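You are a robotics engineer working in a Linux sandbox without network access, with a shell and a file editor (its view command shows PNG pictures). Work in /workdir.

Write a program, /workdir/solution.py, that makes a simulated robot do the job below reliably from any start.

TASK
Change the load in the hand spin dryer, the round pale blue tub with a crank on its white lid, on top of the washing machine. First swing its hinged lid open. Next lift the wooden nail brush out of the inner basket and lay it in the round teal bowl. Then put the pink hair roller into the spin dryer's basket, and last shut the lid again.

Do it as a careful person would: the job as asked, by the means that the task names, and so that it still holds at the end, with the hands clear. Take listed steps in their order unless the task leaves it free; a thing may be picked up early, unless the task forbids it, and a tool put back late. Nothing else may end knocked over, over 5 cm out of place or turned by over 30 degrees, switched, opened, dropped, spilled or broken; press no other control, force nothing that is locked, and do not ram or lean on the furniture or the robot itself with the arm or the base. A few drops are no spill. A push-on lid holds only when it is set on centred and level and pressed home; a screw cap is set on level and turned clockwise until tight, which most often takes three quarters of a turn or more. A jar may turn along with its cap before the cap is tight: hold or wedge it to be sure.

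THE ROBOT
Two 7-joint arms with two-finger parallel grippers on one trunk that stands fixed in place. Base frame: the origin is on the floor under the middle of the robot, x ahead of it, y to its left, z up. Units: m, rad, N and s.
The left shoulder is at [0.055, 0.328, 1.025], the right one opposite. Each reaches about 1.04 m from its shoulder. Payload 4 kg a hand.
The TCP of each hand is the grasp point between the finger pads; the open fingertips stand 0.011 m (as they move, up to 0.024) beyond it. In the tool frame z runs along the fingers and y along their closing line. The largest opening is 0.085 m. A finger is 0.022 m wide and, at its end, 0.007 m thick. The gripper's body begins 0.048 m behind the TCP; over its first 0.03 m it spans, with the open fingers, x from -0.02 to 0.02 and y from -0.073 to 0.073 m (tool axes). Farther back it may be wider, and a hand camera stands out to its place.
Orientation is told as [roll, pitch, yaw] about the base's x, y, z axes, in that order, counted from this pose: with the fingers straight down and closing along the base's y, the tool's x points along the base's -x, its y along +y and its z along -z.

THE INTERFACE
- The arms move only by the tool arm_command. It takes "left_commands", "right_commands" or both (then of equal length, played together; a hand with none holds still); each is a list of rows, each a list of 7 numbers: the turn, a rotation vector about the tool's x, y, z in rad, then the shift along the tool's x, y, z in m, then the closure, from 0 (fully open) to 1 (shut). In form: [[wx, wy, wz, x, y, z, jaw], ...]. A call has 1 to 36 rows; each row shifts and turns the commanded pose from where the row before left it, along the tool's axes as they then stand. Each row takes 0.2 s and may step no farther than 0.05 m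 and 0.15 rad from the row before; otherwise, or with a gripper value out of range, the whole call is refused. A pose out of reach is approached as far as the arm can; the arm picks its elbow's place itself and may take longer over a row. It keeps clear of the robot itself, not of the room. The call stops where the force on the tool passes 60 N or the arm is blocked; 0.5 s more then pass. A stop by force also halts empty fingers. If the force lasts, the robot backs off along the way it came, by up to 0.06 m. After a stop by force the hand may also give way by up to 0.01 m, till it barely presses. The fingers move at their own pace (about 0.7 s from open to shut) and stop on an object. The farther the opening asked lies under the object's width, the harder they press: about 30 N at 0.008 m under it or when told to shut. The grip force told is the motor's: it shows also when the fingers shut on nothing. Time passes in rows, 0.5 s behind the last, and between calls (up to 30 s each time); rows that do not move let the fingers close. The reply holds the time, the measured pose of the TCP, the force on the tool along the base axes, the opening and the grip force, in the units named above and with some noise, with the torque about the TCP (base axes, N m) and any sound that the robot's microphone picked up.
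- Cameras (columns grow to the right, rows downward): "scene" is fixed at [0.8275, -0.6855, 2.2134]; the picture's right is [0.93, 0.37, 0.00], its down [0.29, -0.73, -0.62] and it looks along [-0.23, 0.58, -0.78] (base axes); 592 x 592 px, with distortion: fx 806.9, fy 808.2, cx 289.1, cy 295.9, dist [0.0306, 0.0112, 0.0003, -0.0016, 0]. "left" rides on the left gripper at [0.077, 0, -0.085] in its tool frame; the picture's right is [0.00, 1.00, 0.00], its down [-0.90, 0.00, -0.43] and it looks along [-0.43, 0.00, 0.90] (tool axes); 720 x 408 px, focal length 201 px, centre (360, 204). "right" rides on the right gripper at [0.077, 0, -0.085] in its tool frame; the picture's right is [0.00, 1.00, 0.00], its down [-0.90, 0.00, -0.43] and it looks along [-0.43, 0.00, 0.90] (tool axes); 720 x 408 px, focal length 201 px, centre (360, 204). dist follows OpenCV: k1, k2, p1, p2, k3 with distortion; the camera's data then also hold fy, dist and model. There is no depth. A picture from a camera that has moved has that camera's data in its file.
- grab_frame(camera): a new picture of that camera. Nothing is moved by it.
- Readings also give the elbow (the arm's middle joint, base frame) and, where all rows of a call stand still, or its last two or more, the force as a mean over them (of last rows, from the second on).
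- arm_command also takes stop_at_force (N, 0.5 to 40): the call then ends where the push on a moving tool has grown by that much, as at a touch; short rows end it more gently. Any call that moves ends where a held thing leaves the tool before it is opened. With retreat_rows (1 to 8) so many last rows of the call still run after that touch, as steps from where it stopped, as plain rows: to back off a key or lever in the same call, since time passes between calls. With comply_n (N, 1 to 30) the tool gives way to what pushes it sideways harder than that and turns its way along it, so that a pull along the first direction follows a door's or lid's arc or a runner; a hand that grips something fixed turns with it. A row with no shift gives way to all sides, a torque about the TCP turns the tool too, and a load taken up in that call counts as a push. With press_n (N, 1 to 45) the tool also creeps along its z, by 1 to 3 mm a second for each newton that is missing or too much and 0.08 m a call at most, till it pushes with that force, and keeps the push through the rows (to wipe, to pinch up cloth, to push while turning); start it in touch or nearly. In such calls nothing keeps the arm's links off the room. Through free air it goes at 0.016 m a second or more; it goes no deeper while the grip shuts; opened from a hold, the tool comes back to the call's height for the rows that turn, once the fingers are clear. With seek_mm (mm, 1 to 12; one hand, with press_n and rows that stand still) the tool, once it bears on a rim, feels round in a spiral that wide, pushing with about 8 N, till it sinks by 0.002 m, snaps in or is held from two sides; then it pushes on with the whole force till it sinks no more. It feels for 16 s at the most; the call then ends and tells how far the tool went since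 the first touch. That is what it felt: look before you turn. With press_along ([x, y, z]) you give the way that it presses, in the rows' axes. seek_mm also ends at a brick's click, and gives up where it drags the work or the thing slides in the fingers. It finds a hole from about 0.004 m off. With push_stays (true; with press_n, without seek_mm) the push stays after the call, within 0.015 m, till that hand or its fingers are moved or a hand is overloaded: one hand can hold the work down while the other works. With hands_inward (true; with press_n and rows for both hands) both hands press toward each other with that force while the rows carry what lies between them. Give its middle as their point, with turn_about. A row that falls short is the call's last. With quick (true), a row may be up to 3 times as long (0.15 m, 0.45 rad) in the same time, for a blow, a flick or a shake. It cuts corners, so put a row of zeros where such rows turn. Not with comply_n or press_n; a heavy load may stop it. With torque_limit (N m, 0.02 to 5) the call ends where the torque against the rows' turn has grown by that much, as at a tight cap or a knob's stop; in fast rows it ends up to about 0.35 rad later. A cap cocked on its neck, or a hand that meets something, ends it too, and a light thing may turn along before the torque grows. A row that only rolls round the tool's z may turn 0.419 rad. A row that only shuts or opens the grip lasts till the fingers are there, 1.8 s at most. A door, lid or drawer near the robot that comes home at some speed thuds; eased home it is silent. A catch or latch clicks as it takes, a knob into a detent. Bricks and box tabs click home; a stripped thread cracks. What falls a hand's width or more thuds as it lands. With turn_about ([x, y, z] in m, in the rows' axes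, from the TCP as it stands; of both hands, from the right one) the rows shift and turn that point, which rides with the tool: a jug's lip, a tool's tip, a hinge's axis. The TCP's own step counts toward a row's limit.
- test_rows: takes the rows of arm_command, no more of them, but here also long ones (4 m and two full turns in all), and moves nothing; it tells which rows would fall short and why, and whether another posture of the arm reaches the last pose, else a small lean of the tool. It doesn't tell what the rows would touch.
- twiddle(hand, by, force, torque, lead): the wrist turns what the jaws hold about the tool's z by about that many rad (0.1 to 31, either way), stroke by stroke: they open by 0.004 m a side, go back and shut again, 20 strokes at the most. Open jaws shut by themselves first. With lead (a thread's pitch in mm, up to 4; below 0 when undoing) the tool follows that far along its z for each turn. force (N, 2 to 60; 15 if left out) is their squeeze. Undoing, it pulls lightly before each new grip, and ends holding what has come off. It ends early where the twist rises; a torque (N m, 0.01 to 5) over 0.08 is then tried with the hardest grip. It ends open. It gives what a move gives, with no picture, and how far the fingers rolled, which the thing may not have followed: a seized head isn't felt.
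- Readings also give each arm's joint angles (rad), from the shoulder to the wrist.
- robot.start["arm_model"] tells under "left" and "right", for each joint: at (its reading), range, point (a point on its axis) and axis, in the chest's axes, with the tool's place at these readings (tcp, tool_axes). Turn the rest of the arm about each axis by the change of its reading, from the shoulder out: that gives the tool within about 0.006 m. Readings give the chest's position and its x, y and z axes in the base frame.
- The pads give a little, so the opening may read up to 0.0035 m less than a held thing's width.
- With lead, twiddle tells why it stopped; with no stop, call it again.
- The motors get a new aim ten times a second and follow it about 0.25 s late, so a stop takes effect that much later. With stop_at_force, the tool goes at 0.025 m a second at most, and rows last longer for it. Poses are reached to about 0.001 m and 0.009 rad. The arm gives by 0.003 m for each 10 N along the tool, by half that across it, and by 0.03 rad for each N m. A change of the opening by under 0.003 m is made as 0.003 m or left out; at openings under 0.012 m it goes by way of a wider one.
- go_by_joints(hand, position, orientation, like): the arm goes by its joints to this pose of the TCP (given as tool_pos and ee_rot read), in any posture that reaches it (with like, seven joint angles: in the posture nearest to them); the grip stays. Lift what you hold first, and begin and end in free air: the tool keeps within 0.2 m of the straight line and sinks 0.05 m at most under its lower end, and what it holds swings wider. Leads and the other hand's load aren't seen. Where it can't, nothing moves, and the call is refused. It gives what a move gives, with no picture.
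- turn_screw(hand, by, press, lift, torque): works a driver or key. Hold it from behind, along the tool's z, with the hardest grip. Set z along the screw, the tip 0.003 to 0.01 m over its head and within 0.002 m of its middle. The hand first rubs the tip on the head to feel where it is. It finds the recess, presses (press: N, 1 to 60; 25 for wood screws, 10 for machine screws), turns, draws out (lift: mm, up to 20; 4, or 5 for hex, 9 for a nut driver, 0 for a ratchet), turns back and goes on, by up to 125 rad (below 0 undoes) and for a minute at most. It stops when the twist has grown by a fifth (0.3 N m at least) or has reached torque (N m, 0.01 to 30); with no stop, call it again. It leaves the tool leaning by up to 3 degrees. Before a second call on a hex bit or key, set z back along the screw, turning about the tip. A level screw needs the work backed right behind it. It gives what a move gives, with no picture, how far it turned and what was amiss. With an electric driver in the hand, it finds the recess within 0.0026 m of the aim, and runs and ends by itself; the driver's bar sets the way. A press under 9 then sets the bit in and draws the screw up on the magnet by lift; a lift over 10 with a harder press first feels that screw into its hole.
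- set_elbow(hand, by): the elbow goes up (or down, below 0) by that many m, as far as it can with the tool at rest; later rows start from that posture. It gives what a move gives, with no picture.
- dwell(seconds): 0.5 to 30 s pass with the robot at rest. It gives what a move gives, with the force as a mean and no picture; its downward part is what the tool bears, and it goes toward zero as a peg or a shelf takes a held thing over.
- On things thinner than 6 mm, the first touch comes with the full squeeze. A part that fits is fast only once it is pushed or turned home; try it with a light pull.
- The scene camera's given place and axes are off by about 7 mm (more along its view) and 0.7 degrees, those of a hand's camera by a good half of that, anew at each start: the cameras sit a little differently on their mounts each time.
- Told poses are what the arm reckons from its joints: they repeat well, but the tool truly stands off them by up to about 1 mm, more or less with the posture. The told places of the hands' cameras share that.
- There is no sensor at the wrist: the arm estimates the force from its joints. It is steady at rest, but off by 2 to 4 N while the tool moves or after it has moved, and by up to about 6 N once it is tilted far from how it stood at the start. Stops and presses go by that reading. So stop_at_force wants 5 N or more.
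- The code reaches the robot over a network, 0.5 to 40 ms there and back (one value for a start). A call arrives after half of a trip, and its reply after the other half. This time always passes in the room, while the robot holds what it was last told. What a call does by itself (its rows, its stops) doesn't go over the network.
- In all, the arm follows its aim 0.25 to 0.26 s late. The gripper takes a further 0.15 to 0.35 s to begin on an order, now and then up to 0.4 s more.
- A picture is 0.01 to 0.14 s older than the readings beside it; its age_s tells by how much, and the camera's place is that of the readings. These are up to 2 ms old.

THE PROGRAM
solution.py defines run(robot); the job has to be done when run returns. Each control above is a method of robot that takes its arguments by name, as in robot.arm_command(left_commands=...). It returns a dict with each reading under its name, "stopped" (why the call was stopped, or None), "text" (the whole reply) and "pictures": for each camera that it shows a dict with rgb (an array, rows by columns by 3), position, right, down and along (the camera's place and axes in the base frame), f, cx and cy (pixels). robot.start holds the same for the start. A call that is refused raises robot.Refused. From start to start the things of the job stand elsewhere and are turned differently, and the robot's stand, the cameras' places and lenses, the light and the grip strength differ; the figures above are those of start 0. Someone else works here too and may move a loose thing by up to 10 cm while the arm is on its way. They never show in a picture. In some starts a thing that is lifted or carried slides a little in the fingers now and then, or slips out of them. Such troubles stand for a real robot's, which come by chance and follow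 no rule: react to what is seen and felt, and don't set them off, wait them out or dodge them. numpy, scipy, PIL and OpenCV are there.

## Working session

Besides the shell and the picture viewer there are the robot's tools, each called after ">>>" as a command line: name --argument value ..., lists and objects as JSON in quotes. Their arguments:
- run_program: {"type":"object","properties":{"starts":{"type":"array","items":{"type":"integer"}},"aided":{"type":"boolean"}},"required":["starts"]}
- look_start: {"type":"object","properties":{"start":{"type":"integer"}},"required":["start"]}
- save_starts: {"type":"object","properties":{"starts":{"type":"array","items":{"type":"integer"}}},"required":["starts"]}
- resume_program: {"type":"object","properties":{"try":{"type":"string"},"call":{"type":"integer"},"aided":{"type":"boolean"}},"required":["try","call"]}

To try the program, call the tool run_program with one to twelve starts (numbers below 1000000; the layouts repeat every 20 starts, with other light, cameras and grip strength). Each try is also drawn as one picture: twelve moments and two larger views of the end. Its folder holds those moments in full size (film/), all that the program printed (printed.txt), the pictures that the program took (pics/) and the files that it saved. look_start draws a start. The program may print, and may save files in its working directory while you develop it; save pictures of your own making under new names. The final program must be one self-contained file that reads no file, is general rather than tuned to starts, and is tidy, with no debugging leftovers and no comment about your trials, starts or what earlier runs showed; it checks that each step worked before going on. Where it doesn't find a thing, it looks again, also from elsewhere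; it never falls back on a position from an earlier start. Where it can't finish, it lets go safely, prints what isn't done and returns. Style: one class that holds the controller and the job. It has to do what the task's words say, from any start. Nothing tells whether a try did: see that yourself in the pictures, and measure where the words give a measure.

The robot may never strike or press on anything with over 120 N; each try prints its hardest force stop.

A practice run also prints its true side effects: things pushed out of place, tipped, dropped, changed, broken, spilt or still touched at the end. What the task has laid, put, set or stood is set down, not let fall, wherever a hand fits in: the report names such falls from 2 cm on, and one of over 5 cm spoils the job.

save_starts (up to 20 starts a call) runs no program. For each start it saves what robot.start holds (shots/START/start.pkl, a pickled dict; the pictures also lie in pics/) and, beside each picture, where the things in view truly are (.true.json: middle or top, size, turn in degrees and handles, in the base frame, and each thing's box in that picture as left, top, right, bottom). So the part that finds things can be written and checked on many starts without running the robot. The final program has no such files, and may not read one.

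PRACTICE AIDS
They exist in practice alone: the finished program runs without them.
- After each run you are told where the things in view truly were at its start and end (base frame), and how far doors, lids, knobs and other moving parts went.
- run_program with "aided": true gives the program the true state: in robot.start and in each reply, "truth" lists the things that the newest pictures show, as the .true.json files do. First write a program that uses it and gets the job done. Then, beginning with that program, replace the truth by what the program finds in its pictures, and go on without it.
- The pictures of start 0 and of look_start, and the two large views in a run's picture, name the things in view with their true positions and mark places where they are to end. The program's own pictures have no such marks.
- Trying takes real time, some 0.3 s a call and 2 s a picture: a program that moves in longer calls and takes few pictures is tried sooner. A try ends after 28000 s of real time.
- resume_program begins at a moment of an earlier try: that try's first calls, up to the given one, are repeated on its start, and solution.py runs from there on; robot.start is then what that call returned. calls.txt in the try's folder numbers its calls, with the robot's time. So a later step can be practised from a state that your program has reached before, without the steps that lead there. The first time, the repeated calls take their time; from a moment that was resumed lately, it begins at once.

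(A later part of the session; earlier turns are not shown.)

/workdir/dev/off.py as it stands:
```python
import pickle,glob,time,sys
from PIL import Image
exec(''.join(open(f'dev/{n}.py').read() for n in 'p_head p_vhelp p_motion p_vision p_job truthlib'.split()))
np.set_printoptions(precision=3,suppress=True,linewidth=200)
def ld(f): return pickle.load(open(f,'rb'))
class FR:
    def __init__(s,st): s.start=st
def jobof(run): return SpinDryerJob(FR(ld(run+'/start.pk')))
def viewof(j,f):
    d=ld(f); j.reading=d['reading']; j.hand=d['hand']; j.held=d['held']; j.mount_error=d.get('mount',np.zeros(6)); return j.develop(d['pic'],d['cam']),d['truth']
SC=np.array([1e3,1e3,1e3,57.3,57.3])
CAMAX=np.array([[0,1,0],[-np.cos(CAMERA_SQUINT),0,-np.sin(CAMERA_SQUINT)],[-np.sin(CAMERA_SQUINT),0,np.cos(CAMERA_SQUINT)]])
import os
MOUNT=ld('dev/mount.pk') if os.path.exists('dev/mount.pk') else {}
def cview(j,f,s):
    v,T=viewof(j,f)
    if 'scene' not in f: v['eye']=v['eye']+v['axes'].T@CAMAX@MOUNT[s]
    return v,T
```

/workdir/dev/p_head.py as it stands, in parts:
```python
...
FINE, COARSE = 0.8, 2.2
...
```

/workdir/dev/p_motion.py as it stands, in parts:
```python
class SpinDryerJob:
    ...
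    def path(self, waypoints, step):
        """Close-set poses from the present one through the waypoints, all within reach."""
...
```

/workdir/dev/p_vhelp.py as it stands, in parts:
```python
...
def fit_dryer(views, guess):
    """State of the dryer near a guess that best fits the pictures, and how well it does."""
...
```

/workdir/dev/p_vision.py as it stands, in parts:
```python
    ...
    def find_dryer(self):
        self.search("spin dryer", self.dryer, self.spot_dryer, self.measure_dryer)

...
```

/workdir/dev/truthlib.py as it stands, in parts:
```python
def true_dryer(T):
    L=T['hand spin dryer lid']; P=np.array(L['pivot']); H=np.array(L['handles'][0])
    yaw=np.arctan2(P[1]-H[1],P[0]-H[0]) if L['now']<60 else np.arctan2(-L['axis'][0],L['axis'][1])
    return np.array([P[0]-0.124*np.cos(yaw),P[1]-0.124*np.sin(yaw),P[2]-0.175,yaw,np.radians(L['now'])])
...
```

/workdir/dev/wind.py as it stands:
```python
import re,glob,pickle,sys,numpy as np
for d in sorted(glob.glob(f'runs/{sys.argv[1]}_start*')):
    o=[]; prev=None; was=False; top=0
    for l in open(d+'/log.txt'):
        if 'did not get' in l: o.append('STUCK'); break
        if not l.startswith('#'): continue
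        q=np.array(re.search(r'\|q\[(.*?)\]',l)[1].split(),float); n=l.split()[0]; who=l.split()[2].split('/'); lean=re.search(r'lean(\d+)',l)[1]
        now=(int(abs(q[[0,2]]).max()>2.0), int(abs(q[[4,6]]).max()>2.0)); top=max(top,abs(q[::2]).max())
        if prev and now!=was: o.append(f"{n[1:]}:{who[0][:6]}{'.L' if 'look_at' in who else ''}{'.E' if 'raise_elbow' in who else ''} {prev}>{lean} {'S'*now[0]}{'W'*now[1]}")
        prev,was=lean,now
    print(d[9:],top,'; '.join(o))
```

```bash
cd /workdir; python dev/rep.py 022; python dev/wind.py 022; grep -hE "^(Done|Trying|Giving|The hand)" runs/022_start107/log.txt; grep -E "= find_dryer" runs/022_start{87,100,107}/log.txt | cut -c1-140; sed -E 's/\|q.*//' runs/022_start107/log.txt | awk '/Done: open/,/Done: put/' | grep -v drift | cut -c1-150 | head -80
```

```text
022_start84 t265.4 ez1.23 q2>0.2 elb0 F4 D5 B1 | 1.3 2.3 2.9 0.5 2.0 | 1.6 1.2 1.4 | 1.3 1.3 1.4 | gaps[16, 13]
022_start86 t257.8 ez1.22 q2>0.2 elb0 F7 D3 B1 | 0.9 1.3 2.0 0.5 1.1 | 1.9 0.8 0.9 | 1.4 1.4 0.9 | gaps[16, 30]
022_start87 t262.1 ez1.28 q2>-0.0 elb0 F7 D3 B0 | 1.5 2.3 4.3 0.7 2.0 | 0.4 0.5 4.2 | 2.0 1.6 4.2 | gaps[19, 14]
022_start89 t260.1 ez1.22 q2>0.2 elb0 F6 D3 B0 | 2.9 2.4 2.6 1.1 0.7 | 0.2 0.5 0.1 | 1.1 0.6 0.4 | gaps[14, 29]
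022_start100 t347.0 ez1.28 q2>-0.8 elb2 F6 D7 B0 | 2.0 4.1 4.5 1.3 1.3 | 0.7 0.9 2.5 | 0.7 1.7 3.0 | gaps[14, 10, 27, 17]
      #93 190.0 pick_up/rise/shift n7 STOP stopped in row 7 (left hand): the held thing left the tool; the commanded  LEFT
022_start101 t275.7 ez1.26 q2>0.1 elb1 F4 D6 B0 | 2.6 1.3 3.1 0.4 2.4 | 0.6 0.5 3.1 | 1.5 0.2 3.1 | gaps[17, 30]
022_start102 t300.2 ez1.18 q2>0.2 elb1 F7 D2 B0 | 2.3 1.8 2.2 0.5 0.5 | 3.4 0.3 1.6 | 1.6 0.7 2.1 | gaps[16, 29]
022_start107 t332.3 ez1.28 q2>-0.2 elb0 F7 D2 B0 | 2.2 1.7 1.4 1.1 1.3 | 0.2 1.5 0.7 | 11.0 2.3 1.4 | gaps[14, 14]
start100 3.1 15:open_l 68>75 S; 24:open_l.L 90>119 ; 85:pick_u 45>45 W; 86:pick_u 45>24 
start101 2.1 67:pick_u 45>45 W; 68:pick_u 45>8 
start102 2.0 
start107 1.9 
start84 1.7 
start86 1.7 
start87 1.9 
start89 1.7 
Done: open the lid.
Done: lay the nail brush in the bowl.
Done: put the hair roller into the basket.
Done: shut the lid.
runs/022_start87/log.txt:  = find_dryer ('err', array([ 1.2,  1.8,  0.4,  0.7, -0.5]))
runs/022_start87/log.txt:  = find_dryer ('err', array([-0.3,  1.9,  4.2,  0.2,  1.8]))
runs/022_start87/log.txt:  = find_dryer ('err', array([-0.3,  2.3,  4.3, -0.1,  2. ]))
runs/022_start87/log.txt:  = find_dryer ('err', array([-0.1,  1.2,  0.3, -0.3,  0.1]))
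runs/022_start87/log.txt:  = find_dryer ('err', array([ 1.5,  2.1,  0.6,  0.4, -0.8]))
runs/022_start100/log.txt:  = find_dryer ('err', array([-0.3,  0.1, -4.5,  0.1,  0.5]))
runs/022_start100/log.txt:  = find_dryer ('err', array([ 2. , -4.1, -2.5,  0.9, -0.5]))
runs/022_start100/log.txt:  = find_dryer ('err', array([-0.8, -3.8, -1.7,  1.3,  1.3]))
runs/022_start100/log.txt:  = find_dryer ('err', array([-2. , -1.6, -3.7, -0.4,  0.8]))
runs/022_start100/log.txt:  = find_dryer ('err', array([ 1.2,  0.2, -3.1,  0.5,  0.3]))
runs/022_start107/log.txt:  = find_dryer ('err', array([ 0.2, -1.7, -0.1, -0.3, -0.6]))
runs/022_start107/log.txt:  = find_dryer ('err', array([ 2.2,  1.1, -0.7, -0.8, -1.3]))
runs/022_start107/log.txt:  = find_dryer ('err', array([-1.4,  1.1,  0.3, -0.9,  1.2]))
runs/022_start107/log.txt:  = find_dryer ('err', array([-1.2, -0.5, -1.4, -1.1, -0. ]))
runs/022_start107/log.txt:  = find_dryer ('err', array([-0.4, -1.1, -0.3,  0.2, -0.2]))
Done: open the lid.
#35 89.2 find_bowl/look_down_on/travel/mind_posture/travel n20 p[ 0.635 -0.078  1.437] lean90 F[-0.  5. -0.] w0.0852 g0.0 
#36 92.5 find_bowl/look_down_on/travel/mind_posture/take_posture  p[ 0.538 -0.01   1.195] lean38 F[ 0. -0. -0.] w0.0852 g0.1 
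#37 94.6 find_bowl/look_down_on/travel n7 p[0.516 0.028 1.048] lean15 F[-0.  0. -1.] w0.0852 g0.0 
  = find_bowl ('err', array([-0.2, -1.5, -0.7]))
#40 99.4 find_load/look_down_on/travel n19 p[0.728 0.296 1.016] lean15 F[0. 1. 0.] w0.0852 g0.1 
#42 101.9 find_load/look_down_on/travel n8 p[0.628 0.292 1.097] lean25 F[1. 1. 1.] w0.0852 g0.0 
  ~ fit_load find_load (array([0.7401, 0.291 , 0.907 ]), array([ 1.  ,  0.05, -0.  ]), np.float64(1.0), np.float64(0.87))
  = find_load ('nail brush', 'err', array([ 0.1, -1. , -0.2]), array([ 1.  ,  0.05, -0.  ]), array([1.  , 0.05, 0.  ]))
  = plan_grasp ((array([-0.0024, -0.0001,  0.0173]), array([ 0.21,  0.01, -0.98])), np.float64(0.064), 'gap', array([0.0143]))
#44 105.7 pick_up/set_jaws n1 p[0.629 0.293 1.096] lean25 F[1. 1. 1.] w0.0643 g0.0 
#45 108.1 pick_up/descend/travel n9 p[0.738 0.29  0.993] lean12 F[1. 1. 0.] w0.0643 g0.2 
#47 110.5 pick_up/descend n7 p[0.738 0.292 0.96 ] lean12 F[-1.  1.  1.] w0.0643 g0.0 
#49 113.1 pick_up/descend n8 p[0.738 0.291 0.922] lean12 F[-1. -0.  0.] w0.0643 g0.0 
#51 115.4 pick_up/set_jaws n1 p[0.738 0.29  0.923] lean12 F[-1.  1.  2.] w0.0379 g21.6 
#52 118.8 pick_up/rise/shift n14 p[0.737 0.29  1.083] lean12 F[ 0.  0. -2.] w0.0379 g22.1 
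#53 124.7 set_down/descend/travel n26 p[0.56  0.001 0.993] lean4 F[ 0. -1. -0.] w0.0379 g21.6 
#56 126.8 set_down/descend n7 p[0.56 0.   0.96] lean4 F[-0. -0. -0.] w0.0379 g21.9 
#59 129.2 set_down/descend n9 p[0.559 0.    0.919] lean4 F[-2.  1.  0.] w0.0379 g21.3 
#62 134.2 set_down/lower_to_touch n25 p[0.56  0.    0.892] lean4 F[0. 2. 1.] w0.0379 g21.9 
#63 135.3 set_down/lower_to_touch/let_go/set_jaws n1 p[0.56  0.    0.892] lean4 F[-0.  1.  1.] w0.0521 g0.0 
#64 137.2 set_down/lower_to_touch/let_go/rise/shift n7 p[0.559 0.001 0.973] lean4 F[-0.  1. -2.] w0.0521 g0.1 
#65 138.7 look_down_on/set_jaws n1 p[0.56  0.001 0.973] lean4 F[-0.  0. -1.] w0.0852 g0.0 
#66 139.9 look_down_on/travel n3 p[0.516 0.029 0.988] lean15 F[ 0.  0. -0.] w0.0852 g0.1 
#68 143.2 look_down_on/travel n12 p[ 0.446 -0.04   0.969] lean45 F[-0.  1. -1.] w0.0847 g0.1 
  ~ fit_load  (array([ 0.5587, -0.0012,  0.8691]), array([ 0.85, -0.53, -0.03]), np.float64(1.0), np.float64(0.57))
Done: lay the nail brush in the bowl.
#71 146.9 find_load/look_down_on/travel n13 p[ 0.514 -0.07   0.981] lean15 F[-1.  0.  0.] w0.0852 g0.0 
#73 150.8 find_load/look_down_on/travel n13 p[ 0.417 -0.135  0.971] lean55 F[ 1.  3. -0.] w0.0852 g0.1 
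#75 154.2 find_load/look_down_on/travel n12 p[ 0.444 -0.006  1.053] lean25 F[-0.  1.  1.] w0.0847 g0.1 
  ~ fit_load find_load (array([ 0.544 , -0.1073,  0.8796]), array([-0.38, -0.05,  0.92]), np.float64(-0.4), np.float64(1.5))
  = find_load ('hair roller', 'err', array([-11. ,  -2.3,  -1.4]), array([-0.38, -0.05,  0.92]), array([0., 0., 1.]))
  = plan_grasp ((array([-0.0008,  0.001 ,  0.0098]), array([ 0.01, -0.14, -0.99])), np.float64(0.055999999999999994), 'gap', array([0.0136]))
#77 158.7 pick_up/set_jaws n1 p[ 0.445 -0.006  1.053] lean25 F[-0.  1.  1.] w0.0559 g0.0 
#78 161.1 pick_up/descend/travel n9 p[ 0.544 -0.107  0.96 ] lean8 F[-1.  1.  0.] w0.0559 g0.1 
#80 163.5 pick_up/descend n7 p[ 0.544 -0.105  0.929] lean8 F[-1.  1.  1.] w0.0559 g0.0 
#82 166.3 pick_up/descend n9 p[ 0.543 -0.106  0.889] lean8 F[-1.  0.  1.] w0.0559 g0.0 
#84 168.1 pick_up/set_jaws n1 p[ 0.543 -0.106  0.89 ] lean8 F[-1.  0. -0.] w0.0307 g21.9 
#85 170.0 pick_up/rise/shift n7 p[ 0.542 -0.106  0.973] lean8 F[-1. -0. -2.] w0.0307 g21.4 
#86 176.8 set_down/descend/travel n30 p[0.739 0.293 1.095] lean12 F[-1.  0. -0.] w0.0307 g21.7 
#88 180.3 set_down/descend n13 p[0.739 0.293 1.032] lean12 F[-1.  0.  0.] w0.0307 g22.2 
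#90 184.2 set_down/descend n15 p[0.739 0.292 0.958] lean12 F[-0.  0.  1.] w0.0307 g21.4 
#92 189.4 set_down/lower_to_touch n25 p[0.74  0.293 0.932] lean12 F[-0.  1.  2.] w0.0307 g21.7 
#93 190.6 set_down/lower_to_touch/let_go/set_jaws n1 p[0.739 0.293 0.932] lean12 F[-0.  1.  1.] w0.0449 g0.1 
#94 193.7 set_down/lower_to_touch/let_go/rise/shift n13 p[0.738 0.292 1.082] lean12 F[-0.  0. -0.] w0.0449 g0.0 
#95 195.1 look_down_on/set_jaws n1 p[0.738 0.292 1.083] lean12 F[-1.  0.  0.] w0.0847 g0.0 
#96 196.5 look_down_on/travel n3 p[0.727 0.296 1.024] lean15 F[-0. -0. -1.] w0.0847 g0.1 
#98 198.6 look_down_on/travel n6 p[0.621 0.293 1.095] lean25 F[ 1.  0. -0.] w0.0847 g0.1 
  ~ fit_load  (array([0.7412, 0.2923, 0.9279]), array([-0.02, -0.  ,  1.  ]), np.float64(-0.0), np.float64(0.97))
Done: put the hair roller into the basket.
```

```bash
cd /workdir; sed -E 's/ D\[.*//' runs/022_start107/log.txt | awk '/calibrate_camera \[/,/Done: open/' | grep -v drift | cut -c1-190; sed -E 's/ D\[.*//' runs/022_start107/log.txt | awk '/Done: put/,/cpu/' | grep -v drift | cut -c1-190; ls runs/022_start107 | head -60 | tr '\n' ' '; ls runs/022_start107/pics | tr '\n' ' ' | cut -c1-1500
```

```text
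  = calibrate_camera [ 0.06 -2.73 -3.56  0.04 -0.43  0.49]
#8 18.6 open_lid/find_dryer/look_at/travel n7 p[0.67  0.304 1.166] lean40 F[-0.  1.  0.] w0.0852 g0.1 |q[ 0.3  0.2  0.3  1.4 -0.   0.8 -0. ] e[0.16 0.31 1.43]|
#10 23.2 open_lid/find_dryer/look_at/travel/mind_posture/travel n19 p[ 0.632 -0.077  1.438] lean90 F[-0.  4. -2.] w0.0852 g0.1 |q[ 0.6  0.2  0.   1.4  0.2  0.  -0.2] e[0.13 0.29 1.44]|
#11 25.4 open_lid/find_dryer/look_at/travel/mind_posture/take_posture  p[ 0.602 -0.055  1.586] lean118 F[ 0.  4. -2.] w0.0852 g0.1 |q[ 0.6  0.2  0.   1.4  0.  -0.5 -0. ] e[0.13 0.29 1.44]|
#12 31.1 open_lid/find_dryer/look_at/travel n25 p[0.541 0.28  1.068] lean68 F[-0.  2. -1.] w0.0852 g0.1 |q[ 0.6  0.1  0.1  2.4 -1.1 -0.8  0.6] e[0.11 0.3  1.44]|
  ~ fit_dryer open_lid/find_dryer (array([ 0.7392,  0.2912,  0.8487,  0.0573, -0.003 ]), np.float64(0.32))
  ~ fit_dryer open_lid/find_dryer (array([ 0.7373,  0.2855,  0.8483, -0.3146,  0.0948]), np.float64(0.22))
#15 37.7 open_lid/find_dryer/look_at/travel/mind_posture/travel n21 p[ 0.634 -0.078  1.437] lean90 F[ 0.  4. -2.] w0.0852 g0.0 |q[ 0.7  0.2  0.1  1.4 -1.   0.   1. ] e[0.12 0.28 1.44]|
#16 41.3 open_lid/find_dryer/look_at/travel/mind_posture/take_posture  p[ 0.538 -0.01   1.196] lean39 F[-0.  1.  0.] w0.0852 g0.1 |q[ 0.6  0.2  0.   1.4 -0.   0.9 -0. ] e[0.13 0.29 1.44]|
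#17 44.7 open_lid/find_dryer/look_at/travel n14 p[0.658 0.292 1.166] lean40 F[ 0.  2. -0.] w0.0852 g0.0 |q[ 0.3  0.2  0.2  1.5 -0.   0.8 -0.1] e[0.15 0.31 1.44]|
#19 46.3 open_lid/find_dryer/look_at/travel n5 p[0.551 0.291 1.1  ] lean44 F[ 1.  2. -0.] w0.0852 g0.1 |q[ 0.4 -0.   0.2  2.   0.3  0.4 -0.3] e[0.05 0.34 1.45]|
  ~ fit_dryer open_lid/find_dryer (array([ 0.7395,  0.2901,  0.8489,  0.0456, -0.0125]), np.float64(0.47))
  ~ fit_dryer open_lid/find_dryer (array([ 0.7394,  0.29  ,  0.8489,  0.0452, -0.0113]), np.float64(0.47))
  = find_dryer ('err', array([ 0.2, -1.7, -0.1, -0.3, -0.6]))
#21 49.4 open_lid/set_jaws n1 p[0.552 0.291 1.1  ] lean44 F[ 0.  2. -0.] w0.0 g17.7 |q[ 0.4 -0.   0.2  2.   0.2  0.4 -0.3] e[0.05 0.34 1.44]|
#22 54.2 open_lid/travel/mind_posture/travel n21 p[ 0.636 -0.076  1.438] lean90 F[ 0.  5. -1.] w0.0 g17.2 |q[ 0.6  0.2 -0.   1.4  0.8  0.  -0.8] e[0.13 0.29 1.44]|
#23 57.1 open_lid/travel/mind_posture/take_posture  p[ 0.602 -0.056  1.586] lean119 F[ 1.  5. -1.] w0.0 g17.5 |q[ 0.7  0.2  0.1  1.4 -0.  -0.5  0. ] e[0.13 0.29 1.44]|
#24 63.5 open_lid/travel n29 p[0.554 0.253 1.009] lean75 F[ 2.  3. -0.] w0.0 g17.6 |q[ 0.8  0.5  0.1  2.3 -1.4 -1.2  0.4] e[0.21 0.17 1.38]|
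#26 66.4 open_lid n10 p[0.59  0.271 1.008] lean75 F[-1.  3. -1.] w0.0 g17.3 |q[ 0.7  0.6  0.1  2.2 -1.3 -1.1  0.4] e[0.23 0.19 1.38]|
#27 73.5 open_lid n33 p[0.787 0.292 1.253] lean104 F[-2.  4. -2.] w0.0 g17.5 |q[ 0.3  0.5  0.2  1.8 -0.2 -1.   0. ] e[0.26 0.28 1.39]|
#28 76.9 open_lid n7 p[0.853 0.295 1.259] lean105 F[-1.  5. -1.] w0.0 g17.7 |q[ 0.2  0.6  0.2  1.6 -0.2 -0.9  0. ] e[0.3  0.28 1.37]|
#29 78.6 open_lid n6 p[0.718 0.288 1.223] lean105 F[ 1.  4. -2.] w0.0 g17.5 |q[ 0.3  0.5  0.2  2.1 -0.2 -1.2  0. ] e[0.24 0.28 1.4 ]|
#30 80.1 open_lid/find_dryer/look_at/set_jaws n1 p[0.719 0.288 1.223] lean105 F[ 2.  5. -2.] w0.0852 g0.0 |q[ 0.3  0.5  0.2  2.1 -0.2 -1.2  0. ] e[0.24 0.28 1.4 ]|
#31 81.1 open_lid/find_dryer/look_at/travel n2 p[0.679 0.287 1.207] lean96 F[ 1.  5. -1.] w0.0852 g0.2 |q[ 0.3  0.3  0.2  2.2 -0.2 -1.   0.1] e[0.18 0.3  1.43]|
#33 82.7 open_lid/find_dryer/look_at/travel n5 p[0.624 0.285 1.1  ] lean69 F[1. 4. 0.] w0.0852 g0.0 |q[ 0.4  0.2  0.2  2.2 -0.5 -0.5  0.3] e[0.12 0.31 1.44]|
  ~ fit_dryer open_lid/find_dryer (array([0.7413, 0.2929, 0.8483, 0.0364, 1.6297]), np.float64(0.47))
  ~ fit_dryer open_lid/find_dryer (array([ 0.991 ,  0.2484,  0.8272, -0.1292,  0.046 ]), np.float64(0.22))
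  = find_dryer ('err', array([ 2.2,  1.1, -0.7, -0.8, -1.3]))
Done: open the lid.
Done: put the hair roller into the basket.
#100 203.7 shut_lid/find_dryer/look_at/travel/mind_posture/travel n21 p[ 0.634 -0.077  1.438] lean90 F[-0.  5. -1.] w0.0847 g0.0 |q[ 0.6  0.2  0.   1.4  0.4  0.  -0.4] e[0.13 0.29 1.44]|
#101 205.8 shut_lid/find_dryer/look_at/travel/mind_posture/take_posture  p[ 0.603 -0.056  1.586] lean118 F[ 0.  6. -2.] w0.0847 g0.0 |q[ 0.6  0.2  0.   1.4 -0.  -0.5  0. ] e[0.13 0.29 1.44]|
#102 210.7 shut_lid/find_dryer/look_at/travel n21 p[0.686 0.291 1.207] lean96 F[ 0.  4. -0.] w0.0847 g0.0 |q[ 0.3  0.3  0.2  2.2 -0.2 -1.   0. ] e[0.19 0.29 1.42]|
#104 212.6 shut_lid/find_dryer/look_at/travel n6 p[0.621 0.287 1.098] lean68 F[0. 4. 0.] w0.0847 g0.0 |q[ 0.4  0.1  0.2  2.2 -0.4 -0.5  0.2] e[0.12 0.31 1.44]|
  ~ fit_dryer shut_lid/find_dryer (array([0.7377, 0.2929, 0.8493, 0.0348, 1.6731]), np.float64(0.48))
  ~ fit_dryer shut_lid/find_dryer (array([ 0.9352,  0.2306,  0.8549,  0.3261, -0.0119]), np.float64(0.23))
  = find_dryer ('err', array([-1.4,  1.1,  0.3, -0.9,  1.2]))
#106 215.7 shut_lid/set_jaws n1 p[0.621 0.287 1.098] lean68 F[0. 4. 0.] w0.0727 g0.1 |q[ 0.4  0.1  0.2  2.2 -0.4 -0.5  0.2] e[0.12 0.31 1.44]|
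#107 217.9 shut_lid/travel n8 p[0.748 0.294 1.24 ] lean105 F[-0.  6. -3.] w0.0727 g0.0 |q[ 0.3  0.5  0.2  2.  -0.2 -1.1  0. ] e[0.24 0.28 1.4 ]|
#109 219.6 shut_lid n4 p[0.834 0.296 1.264] lean105 F[ 0.  4. -1.] w0.0727 g0.0 |q[ 0.2  0.6  0.2  1.7 -0.1 -0.9 -0. ] e[0.29 0.28 1.38]|
#110 222.3 shut_lid n11 p[0.883 0.298 1.275] lean105 F[-2.  4. -1.] w0.0727 g0.1 |q[ 0.2  0.7  0.2  1.5 -0.1 -0.8 -0. ] e[0.31 0.28 1.36]|
#111 224.2 shut_lid/stroke_lid/set_jaws n1 p[0.883 0.297 1.276] lean105 F[ 0.  6. -0.] w0.0497 g21.2 |q[ 0.2  0.7  0.2  1.5 -0.1 -0.8 -0. ] e[0.32 0.28 1.36]|
#112 227.0 shut_lid/stroke_lid n11 p[0.777 0.293 1.265] lean105 F[ 2.  3. -0.] w0.0497 g21.7 |q[ 0.3  0.5  0.2  1.9 -0.2 -1.   0. ] e[0.25 0.28 1.4 ]|
#113 228.1 shut_lid/stroke_lid/set_jaws n1 p[0.777 0.294 1.266] lean105 F[ 1.  5. -0.] w0.0725 g0.1 |q[ 0.3  0.5  0.2  1.9 -0.2 -1.   0. ] e[0.24 0.28 1.4 ]|
#114 228.8 shut_lid n1 p[0.776 0.294 1.267] lean105 F[ 1.  4. -1.] w0.0725 g0.1 |q[ 0.3  0.5  0.2  1.9 -0.2 -1.   0. ] e[0.24 0.28 1.4 ]|
#115 230.7 shut_lid/stroke_lid/set_jaws n1 p[0.776 0.293 1.267] lean105 F[-0.  2. -0.] w0.0499 g21.5 |q[ 0.3  0.5  0.2  1.9 -0.2 -1.   0. ] e[0.25 0.28 1.4 ]|
#116 233.4 shut_lid/stroke_lid n11 p[0.684 0.291 1.214] lean105 F[2. 4. 0.] w0.0497 g20.8 |q[ 0.3  0.4  0.2  2.2 -0.2 -1.3 -0. ] e[0.23 0.28 1.41]|
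#117 234.7 shut_lid/stroke_lid/set_jaws n1 p[0.682 0.291 1.216] lean105 F[ 1.  5. -0.] w0.072 g0.0 |q[ 0.3  0.4  0.2  2.2 -0.2 -1.3  0. ] e[0.23 0.28 1.41]|
#118 235.8 shut_lid n3 p[0.615 0.288 1.198] lean105 F[ 0.  5. -0.] w0.072 g0.0 |q[ 0.4  0.4  0.2  2.4 -0.2 -1.5  0. ] e[0.21 0.28 1.41]|
#119 236.9 shut_lid/find_dryer/look_at/set_jaws n1 p[0.615 0.289 1.197] lean105 F[ 0.  5. -0.] w0.0852 g0.0 |q[ 0.4  0.4  0.2  2.4 -0.2 -1.5  0. ] e[0.21 0.28 1.41]|
#120 238.4 shut_lid/find_dryer/look_at/travel n4 p[0.578 0.288 1.197] lean88 F[ 1.  3. -1.] w0.0852 g0.1 |q[ 0.4  0.   0.2  2.4 -0.4 -0.8  0.2] e[0.07 0.33 1.45]|
#122 240.1 shut_lid/find_dryer/look_at/travel n5 p[0.619 0.289 1.099] lean69 F[-1.  3.  1.] w0.0847 g0.0 |q[ 0.4  0.1  0.2  2.2 -0.4 -0.5  0.3] e[0.12 0.31 1.44]|
  ~ fit_dryer shut_lid/find_dryer (array([0.7379, 0.2926, 0.8476, 0.0211, 0.7974]), np.float64(0.5))
  ~ fit_dryer shut_lid/find_dryer (array([0.9592, 0.3951, 0.8579, 0.5603, 0.3461]), np.float64(0.23))
  = find_dryer ('err', array([-1.2, -0.5, -1.4, -1.1, -0. ]))
#124 243.0 shut_lid/set_jaws n1 p[0.619 0.289 1.099] lean69 F[-1.  3.  1.] w0.072 g0.1 |q[ 0.4  0.1  0.2  2.2 -0.4 -0.5  0.3] e[0.12 0.31 1.44]|
#125 247.7 shut_lid/travel/mind_posture/travel n20 p[ 0.634 -0.076  1.438] lean90 F[ 1.  4. -1.] w0.072 g0.0 |q[ 0.7  0.2  0.   1.4 -0.6  0.   0.6] e[0.13 0.29 1.44]|
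#126 251.0 shut_lid/travel/mind_posture/take_posture  p[ 0.538 -0.01   1.196] lean38 F[1. 1. 0.] w0.072 g0.0 |q[ 0.6  0.2  0.   1.4 -0.   0.9 -0. ] e[0.13 0.29 1.44]|
#127 254.4 shut_lid/travel n14 p[0.646 0.291 1.269] lean35 F[-2. -1. -0.] w0.072 g0.0 |q[ 0.3  0.3  0.3  1.  -0.   1.3 -0.1] e[0.17 0.31 1.43]|
#129 255.5 shut_lid n1 p[0.651 0.29  1.262] lean35 F[-0.  2.  0.] w0.072 g0.0 |q[ 0.3  0.3  0.3  1.  -0.   1.2 -0.1] e[0.17 0.3  1.43]|
#130 258.2 shut_lid n11 p[0.68  0.292 1.22 ] lean35 F[-1.  1.  2.] w0.072 g0.0 |q[ 0.3  0.3  0.3  1.1 -0.1  1.1 -0. ] e[0.19 0.3  1.42]|
#131 260.1 shut_lid/stroke_lid/set_jaws n1 p[0.68  0.292 1.22 ] lean35 F[-2.  0.  1.] w0.0499 g21.0 |q[ 0.3  0.3  0.3  1.1 -0.1  1.1 -0. ] e[0.19 0.3  1.42]|
#132 264.1 shut_lid/stroke_lid n17 p[0.602 0.291 1.063] lean36 F[3. 3. 0.] w0.0499 g21.1 |q[ 0.3  0.2  0.3  1.8  0.1  0.6 -0.2] e[0.13 0.31 1.44]|
#133 268.6 shut_lid/stroke_lid n28 p[0.6   0.29  1.042] lean35 F[4. 2. 3.] w0.0499 g21.5 |q[ 0.3  0.2  0.2  1.8  0.   0.5 -0.2] e[0.14 0.31 1.44]|
#134 269.9 shut_lid/stroke_lid/set_jaws n1 p[0.599 0.29  1.042] lean35 F[1. 0. 1.] w0.0727 g0.0 |q[ 0.3  0.2  0.2  1.8  0.   0.5 -0.1] e[0.14 0.31 1.44]|
#135 271.0 shut_lid n3 p[0.559 0.289 1.1  ] lean35 F[0. 2. 0.] w0.0727 g0.1 |q[ 0.4  0.1  0.2  1.8  0.1  0.7 -0.2] e[0.08 0.33 1.44]|
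#136 272.1 shut_lid/find_dryer/look_at/set_jaws n1 p[0.56 0.29 1.1 ] lean35 F[0. 2. 0.] w0.0852 g0.1 |q[ 0.4  0.1  0.2  1.8  0.1  0.7 -0.2] e[0.08 0.33 1.44]|
#137 273.7 shut_lid/find_dryer/look_at/travel n5 p[0.664 0.292 1.163] lean40 F[-1.  1. -1.] w0.0852 g0.0 |q[ 0.3  0.2  0.2  1.5  0.   0.8 -0.1] e[0.15 0.31 1.43]|
#139 275.5 shut_lid/find_dryer/look_at/travel n5 p[0.557 0.288 1.098] lean44 F[1. 2. 1.] w0.0852 g0.1 |q[ 0.4 -0.   0.2  2.   0.3  0.4 -0.4] e[0.06 0.34 1.45]|
  ~ fit_dryer shut_lid/find_dryer (array([ 0.7368,  0.2924,  0.8496, -0.2503, -0.0178]), np.float64(0.35))
  ~ fit_dryer shut_lid/find_dryer (array([ 0.802 ,  0.3841,  0.8488, -0.0661,  0.4338]), np.float64(0.24))
#142 279.0 shut_lid/find_dryer/look_at/travel n6 p[0.671 0.302 1.164] lean41 F[-1.  3. -0.] w0.0852 g0.0 |q[ 0.3  0.2  0.2  1.4 -0.   0.8 -0. ] e[0.16 0.31 1.43]|
#144 283.7 shut_lid/find_dryer/look_at/travel/mind_posture/travel n19 p[ 0.635 -0.078  1.437] lean90 F[-0.  4. -1.] w0.0852 g0.0 |q[ 0.7  0.2  0.1  1.4  0.2 -0.  -0.3] e[0.13 0.28 1.44]|
#145 285.8 shut_lid/find_dryer/look_at/travel/mind_posture/take_posture  p[ 0.603 -0.055  1.586] lean119 F[ 0.  5. -2.] w0.0852 g0.0 |q[ 0.6  0.2 -0.   1.4 -0.  -0.5  0. ] e[0.13 0.29 1.44]|
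#146 291.5 shut_lid/find_dryer/look_at/travel n25 p[0.54  0.277 1.067] lean67 F[0. 3. 0.] w0.0852 g0.2 |q[ 0.6  0.1  0.   2.4 -1.2 -0.8  0.6] e[0.11 0.3  1.44]|
  ~ fit_dryer shut_lid/find_dryer (array([ 0.7375,  0.2926,  0.8492,  0.0222, -0.0013]), np.float64(0.35))
  ~ fit_dryer shut_lid/find_dryer (array([ 0.7376,  0.2927,  0.8491,  0.0224, -0.0016]), np.float64(0.35))
#148 298.1 shut_lid/find_dryer/travel/mind_posture/travel n21 p[ 0.633 -0.078  1.438] lean90 F[ 1.  5. -2.] w0.0852 g0.1 |q[ 0.6  0.2  0.   1.4 -1.1 -0.   1.1] e[0.13 0.29 1.44]|
#149 301.9 shut_lid/find_dryer/travel/mind_posture/take_posture  p[ 0.538 -0.01   1.196] lean38 F[ 0.  1. -0.] w0.0852 g0.1 |q[ 0.6  0.2  0.   1.4 -0.   0.9 -0. ] e[0.13 0.29 1.44]|
#150 304.5 shut_lid/find_dryer/travel n10 p[0.474 0.228 1.225] lean35 F[ 1. -0. -0.] w0.0852 g0.1 |q[ 0.5 -0.2  0.2  1.6  0.1  1.1 -0.2] e[0.   0.36 1.44]|
#153 307.0 shut_lid/find_dryer/look_at/travel n9 p[0.672 0.303 1.163] lean40 F[ 0.  1. -0.] w0.0852 g0.0 |q[ 0.3  0.2  0.3  1.4 -0.   0.8 -0. ] e[0.16 0.3  1.43]|
#155 311.5 shut_lid/find_dryer/look_at/travel/mind_posture/travel n19 p[ 0.633 -0.078  1.437] lean90 F[-0.  4. -1.] w0.0852 g0.0 |q[ 0.7  0.2  0.1  1.4  0.2 -0.  -0.2] e[0.13 0.28 1.44]|
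#156 313.6 shut_lid/find_dryer/look_at/travel/mind_posture/take_posture  p[ 0.603 -0.056  1.586] lean119 F[-0.  5. -3.] w0.0852 g0.1 |q[ 0.6  0.2 -0.   1.4 -0.  -0.5  0. ] e[0.13 0.29 1.44]|
#157 319.4 shut_lid/find_dryer/look_at/travel n25 p[0.542 0.278 1.067] lean68 F[-0.  3.  0.] w0.0852 g0.0 |q[ 0.6  0.2  0.   2.4 -1.2 -0.8  0.6] e[0.12 0.3  1.44]|
  ~ fit_dryer shut_lid/find_dryer (array([ 0.7376,  0.2925,  0.8487,  0.0237, -0.0031]), np.float64(0.37))
  ~ fit_dryer shut_lid/find_dryer (array([ 0.7376,  0.2925,  0.8486,  0.0236, -0.0024]), np.float64(0.37))
  = find_dryer ('err', array([-0.4, -1.1, -0.3,  0.2, -0.2]))
Done: shut the lid.
#159 326.1 withdraw/travel/mind_posture/travel n21 p[ 0.635 -0.077  1.437] lean90 F[ 0.  4. -1.] w0.0852 g0.1 |q[ 0.7  0.2  0.1  1.4 -1.1  0.   1.1] e[0.13 0.29 1.44]|
#160 329.8 withdraw/travel/mind_posture/take_posture  p[ 0.538 -0.01   1.196] lean38 F[-1.  0.  1.] w0.0852 g0.0 |q[ 0.6  0.2  0.   1.4 -0.   0.9  0. ] e[0.13 0.29 1.44]|
#161 332.3 withdraw/travel n10 p[0.474 0.229 1.224] lean35 F[1. 1. 0.] w0.0852 g0.1 |q[ 0.5 -0.2  0.2  1.6  0.1  1.1 -0.2] e[0.   0.36 1.44]|
cpu 34.68223237
calls.txt film film.png log.txt pics printed.txt s003_left_calibrate_camera.pkl s005_left_calibrate_camera.pkl s007_left_calibrate_camera.pkl s009_left_open_lid-find_dryer.pkl s013_left_open_lid-find_dryer.pkl s014_scene_open_lid-find_dryer.pkl s018_left_open_lid-find_dryer.pkl s020_left_open_lid-find_dryer.pkl s025_left_open_lid-dryer_moved.pkl s032_left_open_lid-find_dryer.pkl s034_left_open_lid-find_dryer.pkl s038_left_find_bowl.pkl s039_scene_find_bowl.pkl s041_left_find_load.pkl s043_left_find_load.pkl s046_left_pick_up-descend-load_moved.pkl s048_left_pick_up-descend-load_moved.pkl s050_left_pick_up-descend-load_moved.pkl s054_left_set_down-descend-bowl_moved.pkl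 s055_scene_set_down-descend-bowl_moved.pkl s057_left_set_down-descend-bowl_moved.pkl s058_scene_set_down-descend-bowl_moved.pkl s060_left_set_down-descend-bowl_moved.pkl s061_scene_set_down-descend-bowl_moved.pkl s067_left_look_down_on.pkl s069_left_look_down_on.pkl s070_scene_find_load.pkl s072_left_find_load.pkl s074_left_find_load.pkl s076_left_find_load.pkl s079_left_pick_up-descend-load_moved.pkl s081_left_pick_up-descend-load_moved.pkl s083_left_pick_up-descend-load_moved.pkl s087_left_set_down-descend-dryer_moved.pkl s089_left_set_down-descend-dryer_moved.pkl s091_left_set_down-descend-dryer_moved.pkl s097_left_look_down_on.pkl s099_left_look_down_on.pkl s103_left_shut_lid-find_dryer.pkl s105_left_shut_lid-find_dryer.pkl s108_left_shut_lid-dryer_moved.pkl s121_left_shut_lid-find_dryer.pkl s123_left_shut_lid-find_dryer.pkl s128_left_shut_lid-dryer_moved.pkl s138_left_shut_lid-find_dryer.pkl s140_left_shut_lid-find_dryer.pkl s141_scene_shut_lid-find_dryer.pkl s143_left_shut_lid-find_dryer.pkl s147_left_shut_lid-find_dryer.pkl s151_left_shut_lid-find_dryer.pkl s152_scene_shut_lid-find_dryer.pkl s154_left_shut_lid-find_dryer.pkl s158_left_shut_lid-find_dryer.pkl solution.py 000_left.json 000_left.png 000_right.json 000_right.png 000_scene.json 000_scene.png 004_left.json 004_left.png 006_left.json 006_left.png 009_left.json 009_left.png 011_left.json 011_left.png 017_left.json 017_left.png 018_scene.json 018_scene.png 024_left.json 024_left.png 026_left.json 026_left.png 033_left.json 033_left.png 042_left.json 042_left.png 044_left.json 044_left.png 050_left.json 050_left.png 051_scene.json 051_scene.png 053_left.json 053_left.png 056_left.json 056_left.png 060_left.json 060_left.png 062_left.json 062_left.png 064_left.json 064_left.png 070_left.json 070_left.png 071_scene.json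 071_scene.png 073_left.json 073_left.png 074_scene.json 074_scene.png 076_left.json 076_left.png 077_scene.json 077_scene.png 084_left.json 084_left.png 086_left.json 086_left.png 087_scene.json 087_scene.png 089_left.json 089_left.png 091_left.json 091_left.png 094_left.json 094_left.png 097_left.json 097_left.png 100_left.json 100_left.png 102_left.json 102_left.png 107_left.json 107_left.png 109_left.json 109_left.png 111_left.json 111_left.png 118_left.json 118_left.png 120_left.json 120_left.png 125_left.json 125_left.png 127_left.json 127_left.png 131_left.json 131_left.png 145_left.json 145_left.png 148_left.json 148_left.png 154_left.json 154_left.png 165_left.json 165_left.png 167_left.json 167_left.png 168_scene.json 168_scene.png 170_left.json 170_left.png 174_left.json 174_left.png 179_left.json 179_left.png 180_scene.json 180_scene.png 182_left.json 182_left
```

```bash
cd /workdir; cat > dev/mont.py <<'E'
import sys,pickle,glob,numpy as np
from PIL import Image
run=sys.argv[1]; ims=[]
for n in sys.argv[2:]:
    f=glob.glob(f'runs/{run}/s{int(n):03d}_*')[0]; ims.append(pickle.load(open(f,'rb'))['pic']['rgb'])
if len(ims)%2: ims.append(ims[0]*0)
Image.fromarray(np.vstack([np.hstack(ims[i:i+2]) for i in range(0,len(ims),2)])).save('dev/m.png')
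E
python dev/mont.py 022_start107 9 13 140 72 74 76
```

```text
(no output)
```

View /workdir/dev/m.png

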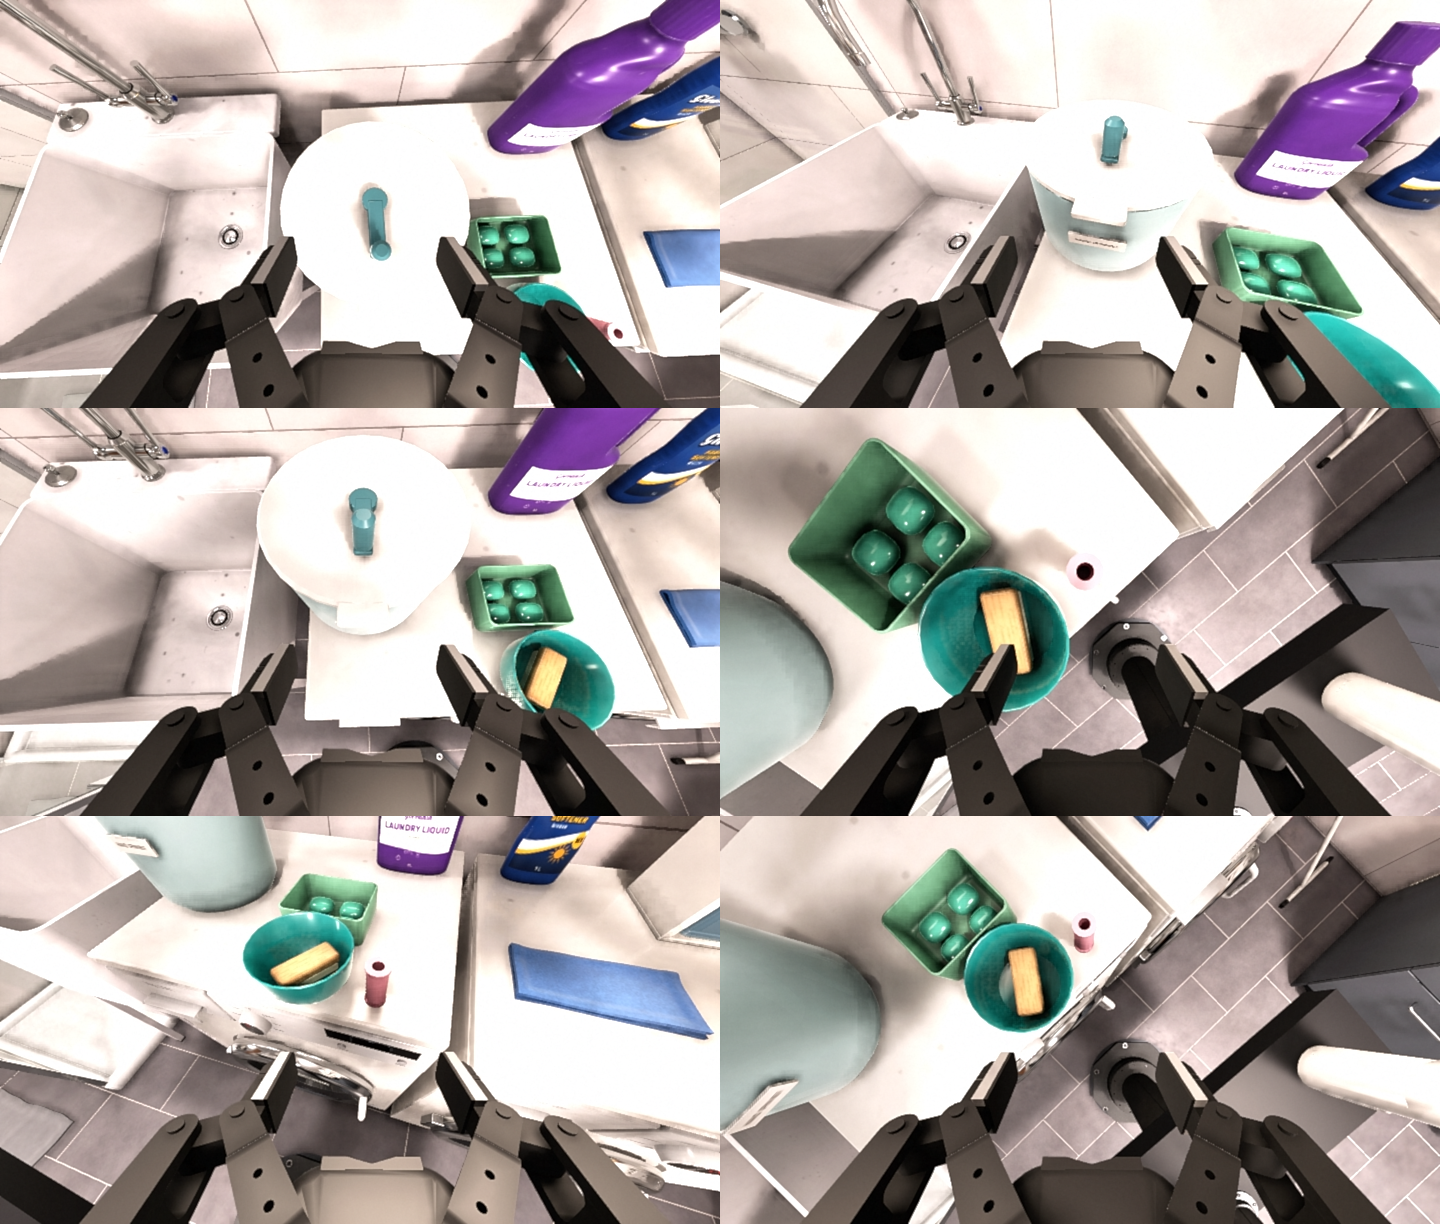

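```bash
cd /workdir; cat dev/t21.py; nproc; ls -d runs/*/ | wc -l; ls runs/*/s*find_dryer.pkl | wc -l
```

```text
exec(open('/workdir/dev/off.py').read())
worst=[]
for run in sorted(glob.glob('runs/'+sys.argv[1])):
    j=jobof(run); F=sorted(f for f in glob.glob(run+'/s*find_dryer.pkl') if 'scene' not in f); o=[]
    for a,b in zip(F[::2],F[1::2]):
        (v1,_),(v2,T)=viewof(j,a),viewof(j,b); g=ld(a)['dryer']; t=time.time()
        s,sc=fit_dryer([v1,v2],g); e=(s-true_dryer(T))*SC
        o.append(f"{true_dryer(T)[4]*57.3:.0f}:{abs(e[:3]).max():.0f}/{e[3]:.1f}/{e[4]:.1f}({sc:.2f})")
    print(run[5:],' '.join(o),round(time.time()-t,1))
2
79
683
```

```bash
cd /workdir; cat > dev/t23.py <<'E'
import os; os.environ['OMP_NUM_THREADS']='1'; os.environ['OPENBLAS_NUM_THREADS']='1'
exec(open('/workdir/dev/off.py').read())
cv2.setNumThreads(1)
def pairs():
    for run in sorted(glob.glob('runs/0[12]*_start*')):
        if int(run[5:8])<13 or not os.path.exists(run+'/start.pk'): continue
        j=jobof(run); F=sorted(f for f in glob.glob(run+'/s*find_dryer.pkl') if 'scene' not in f)
        i=0
        while i+1<len(F):
            a,b=F[i],F[i+1]; da,db=ld(a),ld(b)
            if da.get('dryer') is None or db.get('dryer') is None or not np.allclose(da['dryer'],db['dryer']): i+=1; continue
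            i+=2
            try:
                (v1,_),(v2,T)=viewof(j,a),viewof(j,b); t=true_dryer(T)
            except Exception as e: continue
            if t is None: continue
            v1['raw'],v2['raw']=[np.float32(d['pic']['rgb'])/255 for d in (da,db)]
            yield run[5:]+':'+a.split('/')[-1][1:4],[v1,v2],da['dryer'],t
def variant(name,views):
    out=[]
    for v in views:
        v=dict(v)
        if 'B' in name:
            im=v['raw']+0.5*v['raw']**8
            v['blurred']={b:cv2.GaussianBlur(im,(0,0),b) for b in (FINE,COARSE)}
        if 'D' in name:
            im=v['raw']+0.3*v['raw']**20
            v['blurred']={b:cv2.GaussianBlur(im,(0,0),b) for b in (FINE,COARSE)}
        if 'R' in name:
            v['blurred']={b:cv2.GaussianBlur(v['raw'],(0,0),b) for b in (FINE,COARSE)}
        if 'C' in name:
            v['clear']=v['clear']*(cv2.erode(np.uint8(v['raw'].min(2)>0.96),np.ones((5,5)))==0)
        out.append(v)
    return out
if __name__=='__main__':
    name=sys.argv[1]; res={}
    for key,views,g,t in pairs():
        s,sc=fit_dryer(variant(name,views),g)
        false=fit_dryer(variant(name,views),t+[0.2,-0.1,0,0,0])[1] if hash(key[-2:])%3==0 or True else 0
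        res[key]=((s-t)*SC,sc,false,t[4],np.mean([v['burnt'].mean() for v in views]))
    pickle.dump(res,open(f'dev/r23_{name}.pk','wb'))
E
(time python dev/t23.py A) > dev/oA.txt 2>&1 & (time python dev/t23.py D) > dev/oD.txt 2>&1; wait; cat dev/oA.txt dev/oD.txt
```

```text
real	6m54.653s
user	6m29.403s
sys	0m9.647s

real	6m59.144s
user	6m33.309s
sys	0m12.690s
```

```bash
cd /workdir; cat > dev/t24.py <<'E'
import pickle,sys,numpy as np
np.set_printoptions(precision=2,suppress=True,linewidth=200)
for n in sys.argv[1:]:
    r=pickle.load(open(f'dev/r23_{n}.pk','rb')); K=list(r)
    E=np.array([r[k][0] for k in K]); S=np.array([r[k][1] for k in K]); F=np.array([r[k][2] for k in K])
    print(n,len(K),'rms',np.sqrt((E.clip(-8,8)**2).mean(0)),'score pct',np.percentile(S,[0,1,5,50]),'false',np.percentile(F,[50,95,99,100]))
    for k in K:
        e,s,f,a,b=r[k]
        if abs(e[:3]).max()>6 or abs(e[3:]).max()>3.5 or s<0.42: print('   ',k,e,round(s,2),round(f,2),round(a*57.3),round(b,2))
E
python dev/t24.py A D; (python dev/t23.py DC) > dev/oA.txt 2>&1 & (python dev/t23.py BC) > dev/oD.txt 2>&1; wait; python dev/t24.py DC BC
```

```text
A 258 rms [1.62 1.24 2.02 0.68 0.79] score pct [0.32 0.35 0.49 0.59] false [0.21 0.26 0.29 0.36]
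    014_start28:110 [ 4.61  0.26 -6.3   0.17 -0.17] 0.5 0.18 47 0.03
    017_start48:111 [ 5.26  3.31 -7.44 -1.18  1.28] 0.48 0.14 46 0.01
    019_start88:009 [ 0.6  -0.09  6.54  0.18 -1.67] 0.6 0.17 0 0.02
    022_start107:009 [ 0.06 -0.47 -0.35  0.36 -0.17] 0.32 0.16 0 0.45
    022_start107:138 [ -1.27  -1.13   0.59 -15.46  -1.02] 0.35 0.23 0 0.38
    022_start107:143 [-0.54 -0.99  0.24  0.15 -0.08] 0.35 0.16 0 0.38
    022_start107:151 [-0.41 -0.94  0.09 -0.39 -0.87] 0.35 0.24 0 0.37
D 258 rms [1.82 1.33 2.03 0.49 0.9 ] score pct [0.48 0.49 0.53 0.62] false [0.21 0.27 0.3  0.31]
    017_start48:111 [ 5.13  3.65 -6.77 -1.31  1.12] 0.48 0.13 46 0.01
    020_start83:235 [11.97  4.11 -4.3  -1.1  -5.84] 0.56 0.23 94 0.05
DC 258 rms [1.81 1.34 2.01 0.49 0.88] score pct [0.48 0.5  0.53 0.62] false [0.21 0.28 0.3  0.34]
    017_start48:111 [ 5.13  3.65 -6.77 -1.31  1.12] 0.48 0.13 46 0.01
    020_start83:235 [11.97  4.11 -4.3  -1.1  -5.84] 0.56 0.23 94 0.05
BC 258 rms [1.69 1.33 1.98 0.5  0.77] score pct [0.49 0.53 0.56 0.64] false [0.23 0.3  0.33 0.39]
    014_start28:110 [ 4.48  0.25 -6.3   0.18 -0.13] 0.54 0.2 47 0.03
    017_start41:111 [ 3.3   2.   -6.12 -0.19 -0.34] 0.49 0.21 46 0.0
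    017_start48:111 [ 4.72  2.57 -6.18 -0.23  0.69] 0.5 0.2 46 0.01
```

```bash
cd /workdir; python - <<'E'
s=open('dev/t23.py').read()
s=s.replace("        if 'R' in name:","        if 'E' in name:\n            im=v['raw']+0.4*v['raw']**12\n            v['blurred']={b:cv2.GaussianBlur(im,(0,0),b) for b in (FINE,COARSE)}\n        if 'R' in name:")
open('dev/t23.py','w').write(s)
E
(python dev/t23.py B) > dev/oA.txt 2>&1 & (python dev/t23.py E) > dev/oD.txt 2>&1; wait; python dev/t24.py B E; python - <<'E'
import pickle
for n in 'A','D','B','E':
    print(n,pickle.load(open(f'/workdir/dev/r23_{n}.pk','rb'))['020_start83:235'])
E
```

```text
B 258 rms [1.76 1.33 1.98 0.48 0.78] score pct [0.49 0.51 0.56 0.64] false [0.22 0.28 0.3  0.32]
    014_start28:110 [ 4.48  0.25 -6.3   0.18 -0.13] 0.54 0.2 47 0.03
    017_start41:111 [ 3.3   2.   -6.12 -0.19 -0.34] 0.49 0.21 46 0.0
    017_start48:111 [ 4.72  2.57 -6.18 -0.23  0.69] 0.5 0.2 46 0.01
E 258 rms [1.71 1.32 2.   0.47 0.81] score pct [0.48 0.51 0.54 0.63] false [0.22 0.28 0.31 0.32]
    017_start41:111 [ 3.93  1.09 -7.22  0.19 -0.04] 0.48 0.22 46 0.0
A (array([-2.04337643,  1.25134761,  3.55392789, -0.57968684,  1.84176659]), np.float64(0.653933133421682), np.float64(0.21081284944730885), np.float64(1.6458454846306527), np.float64(0.051582924836601304))
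D (array([11.96721742,  4.11348051, -4.30207986, -1.09604521, -5.84238428]), np.float64(0.5559302732546604), np.float64(0.22749012872695457), np.float64(1.6458454846306527), np.float64(0.051582924836601304))
B (array([ 3.01470328,  1.35644767,  0.51141805, -0.54373268, -0.78936372]), np.float64(0.6669987678760663), np.float64(0.2146606744002424), np.float64(1.6458454846306527), np.float64(0.051582924836601304))
E (array([ 2.36821552,  1.60091962,  0.84302529, -0.55326683, -0.8701254 ]), np.float64(0.6545520239596954), np.float64(0.23181939332380008), np.float64(1.6458454846306527), np.float64(0.051582924836601304))
```

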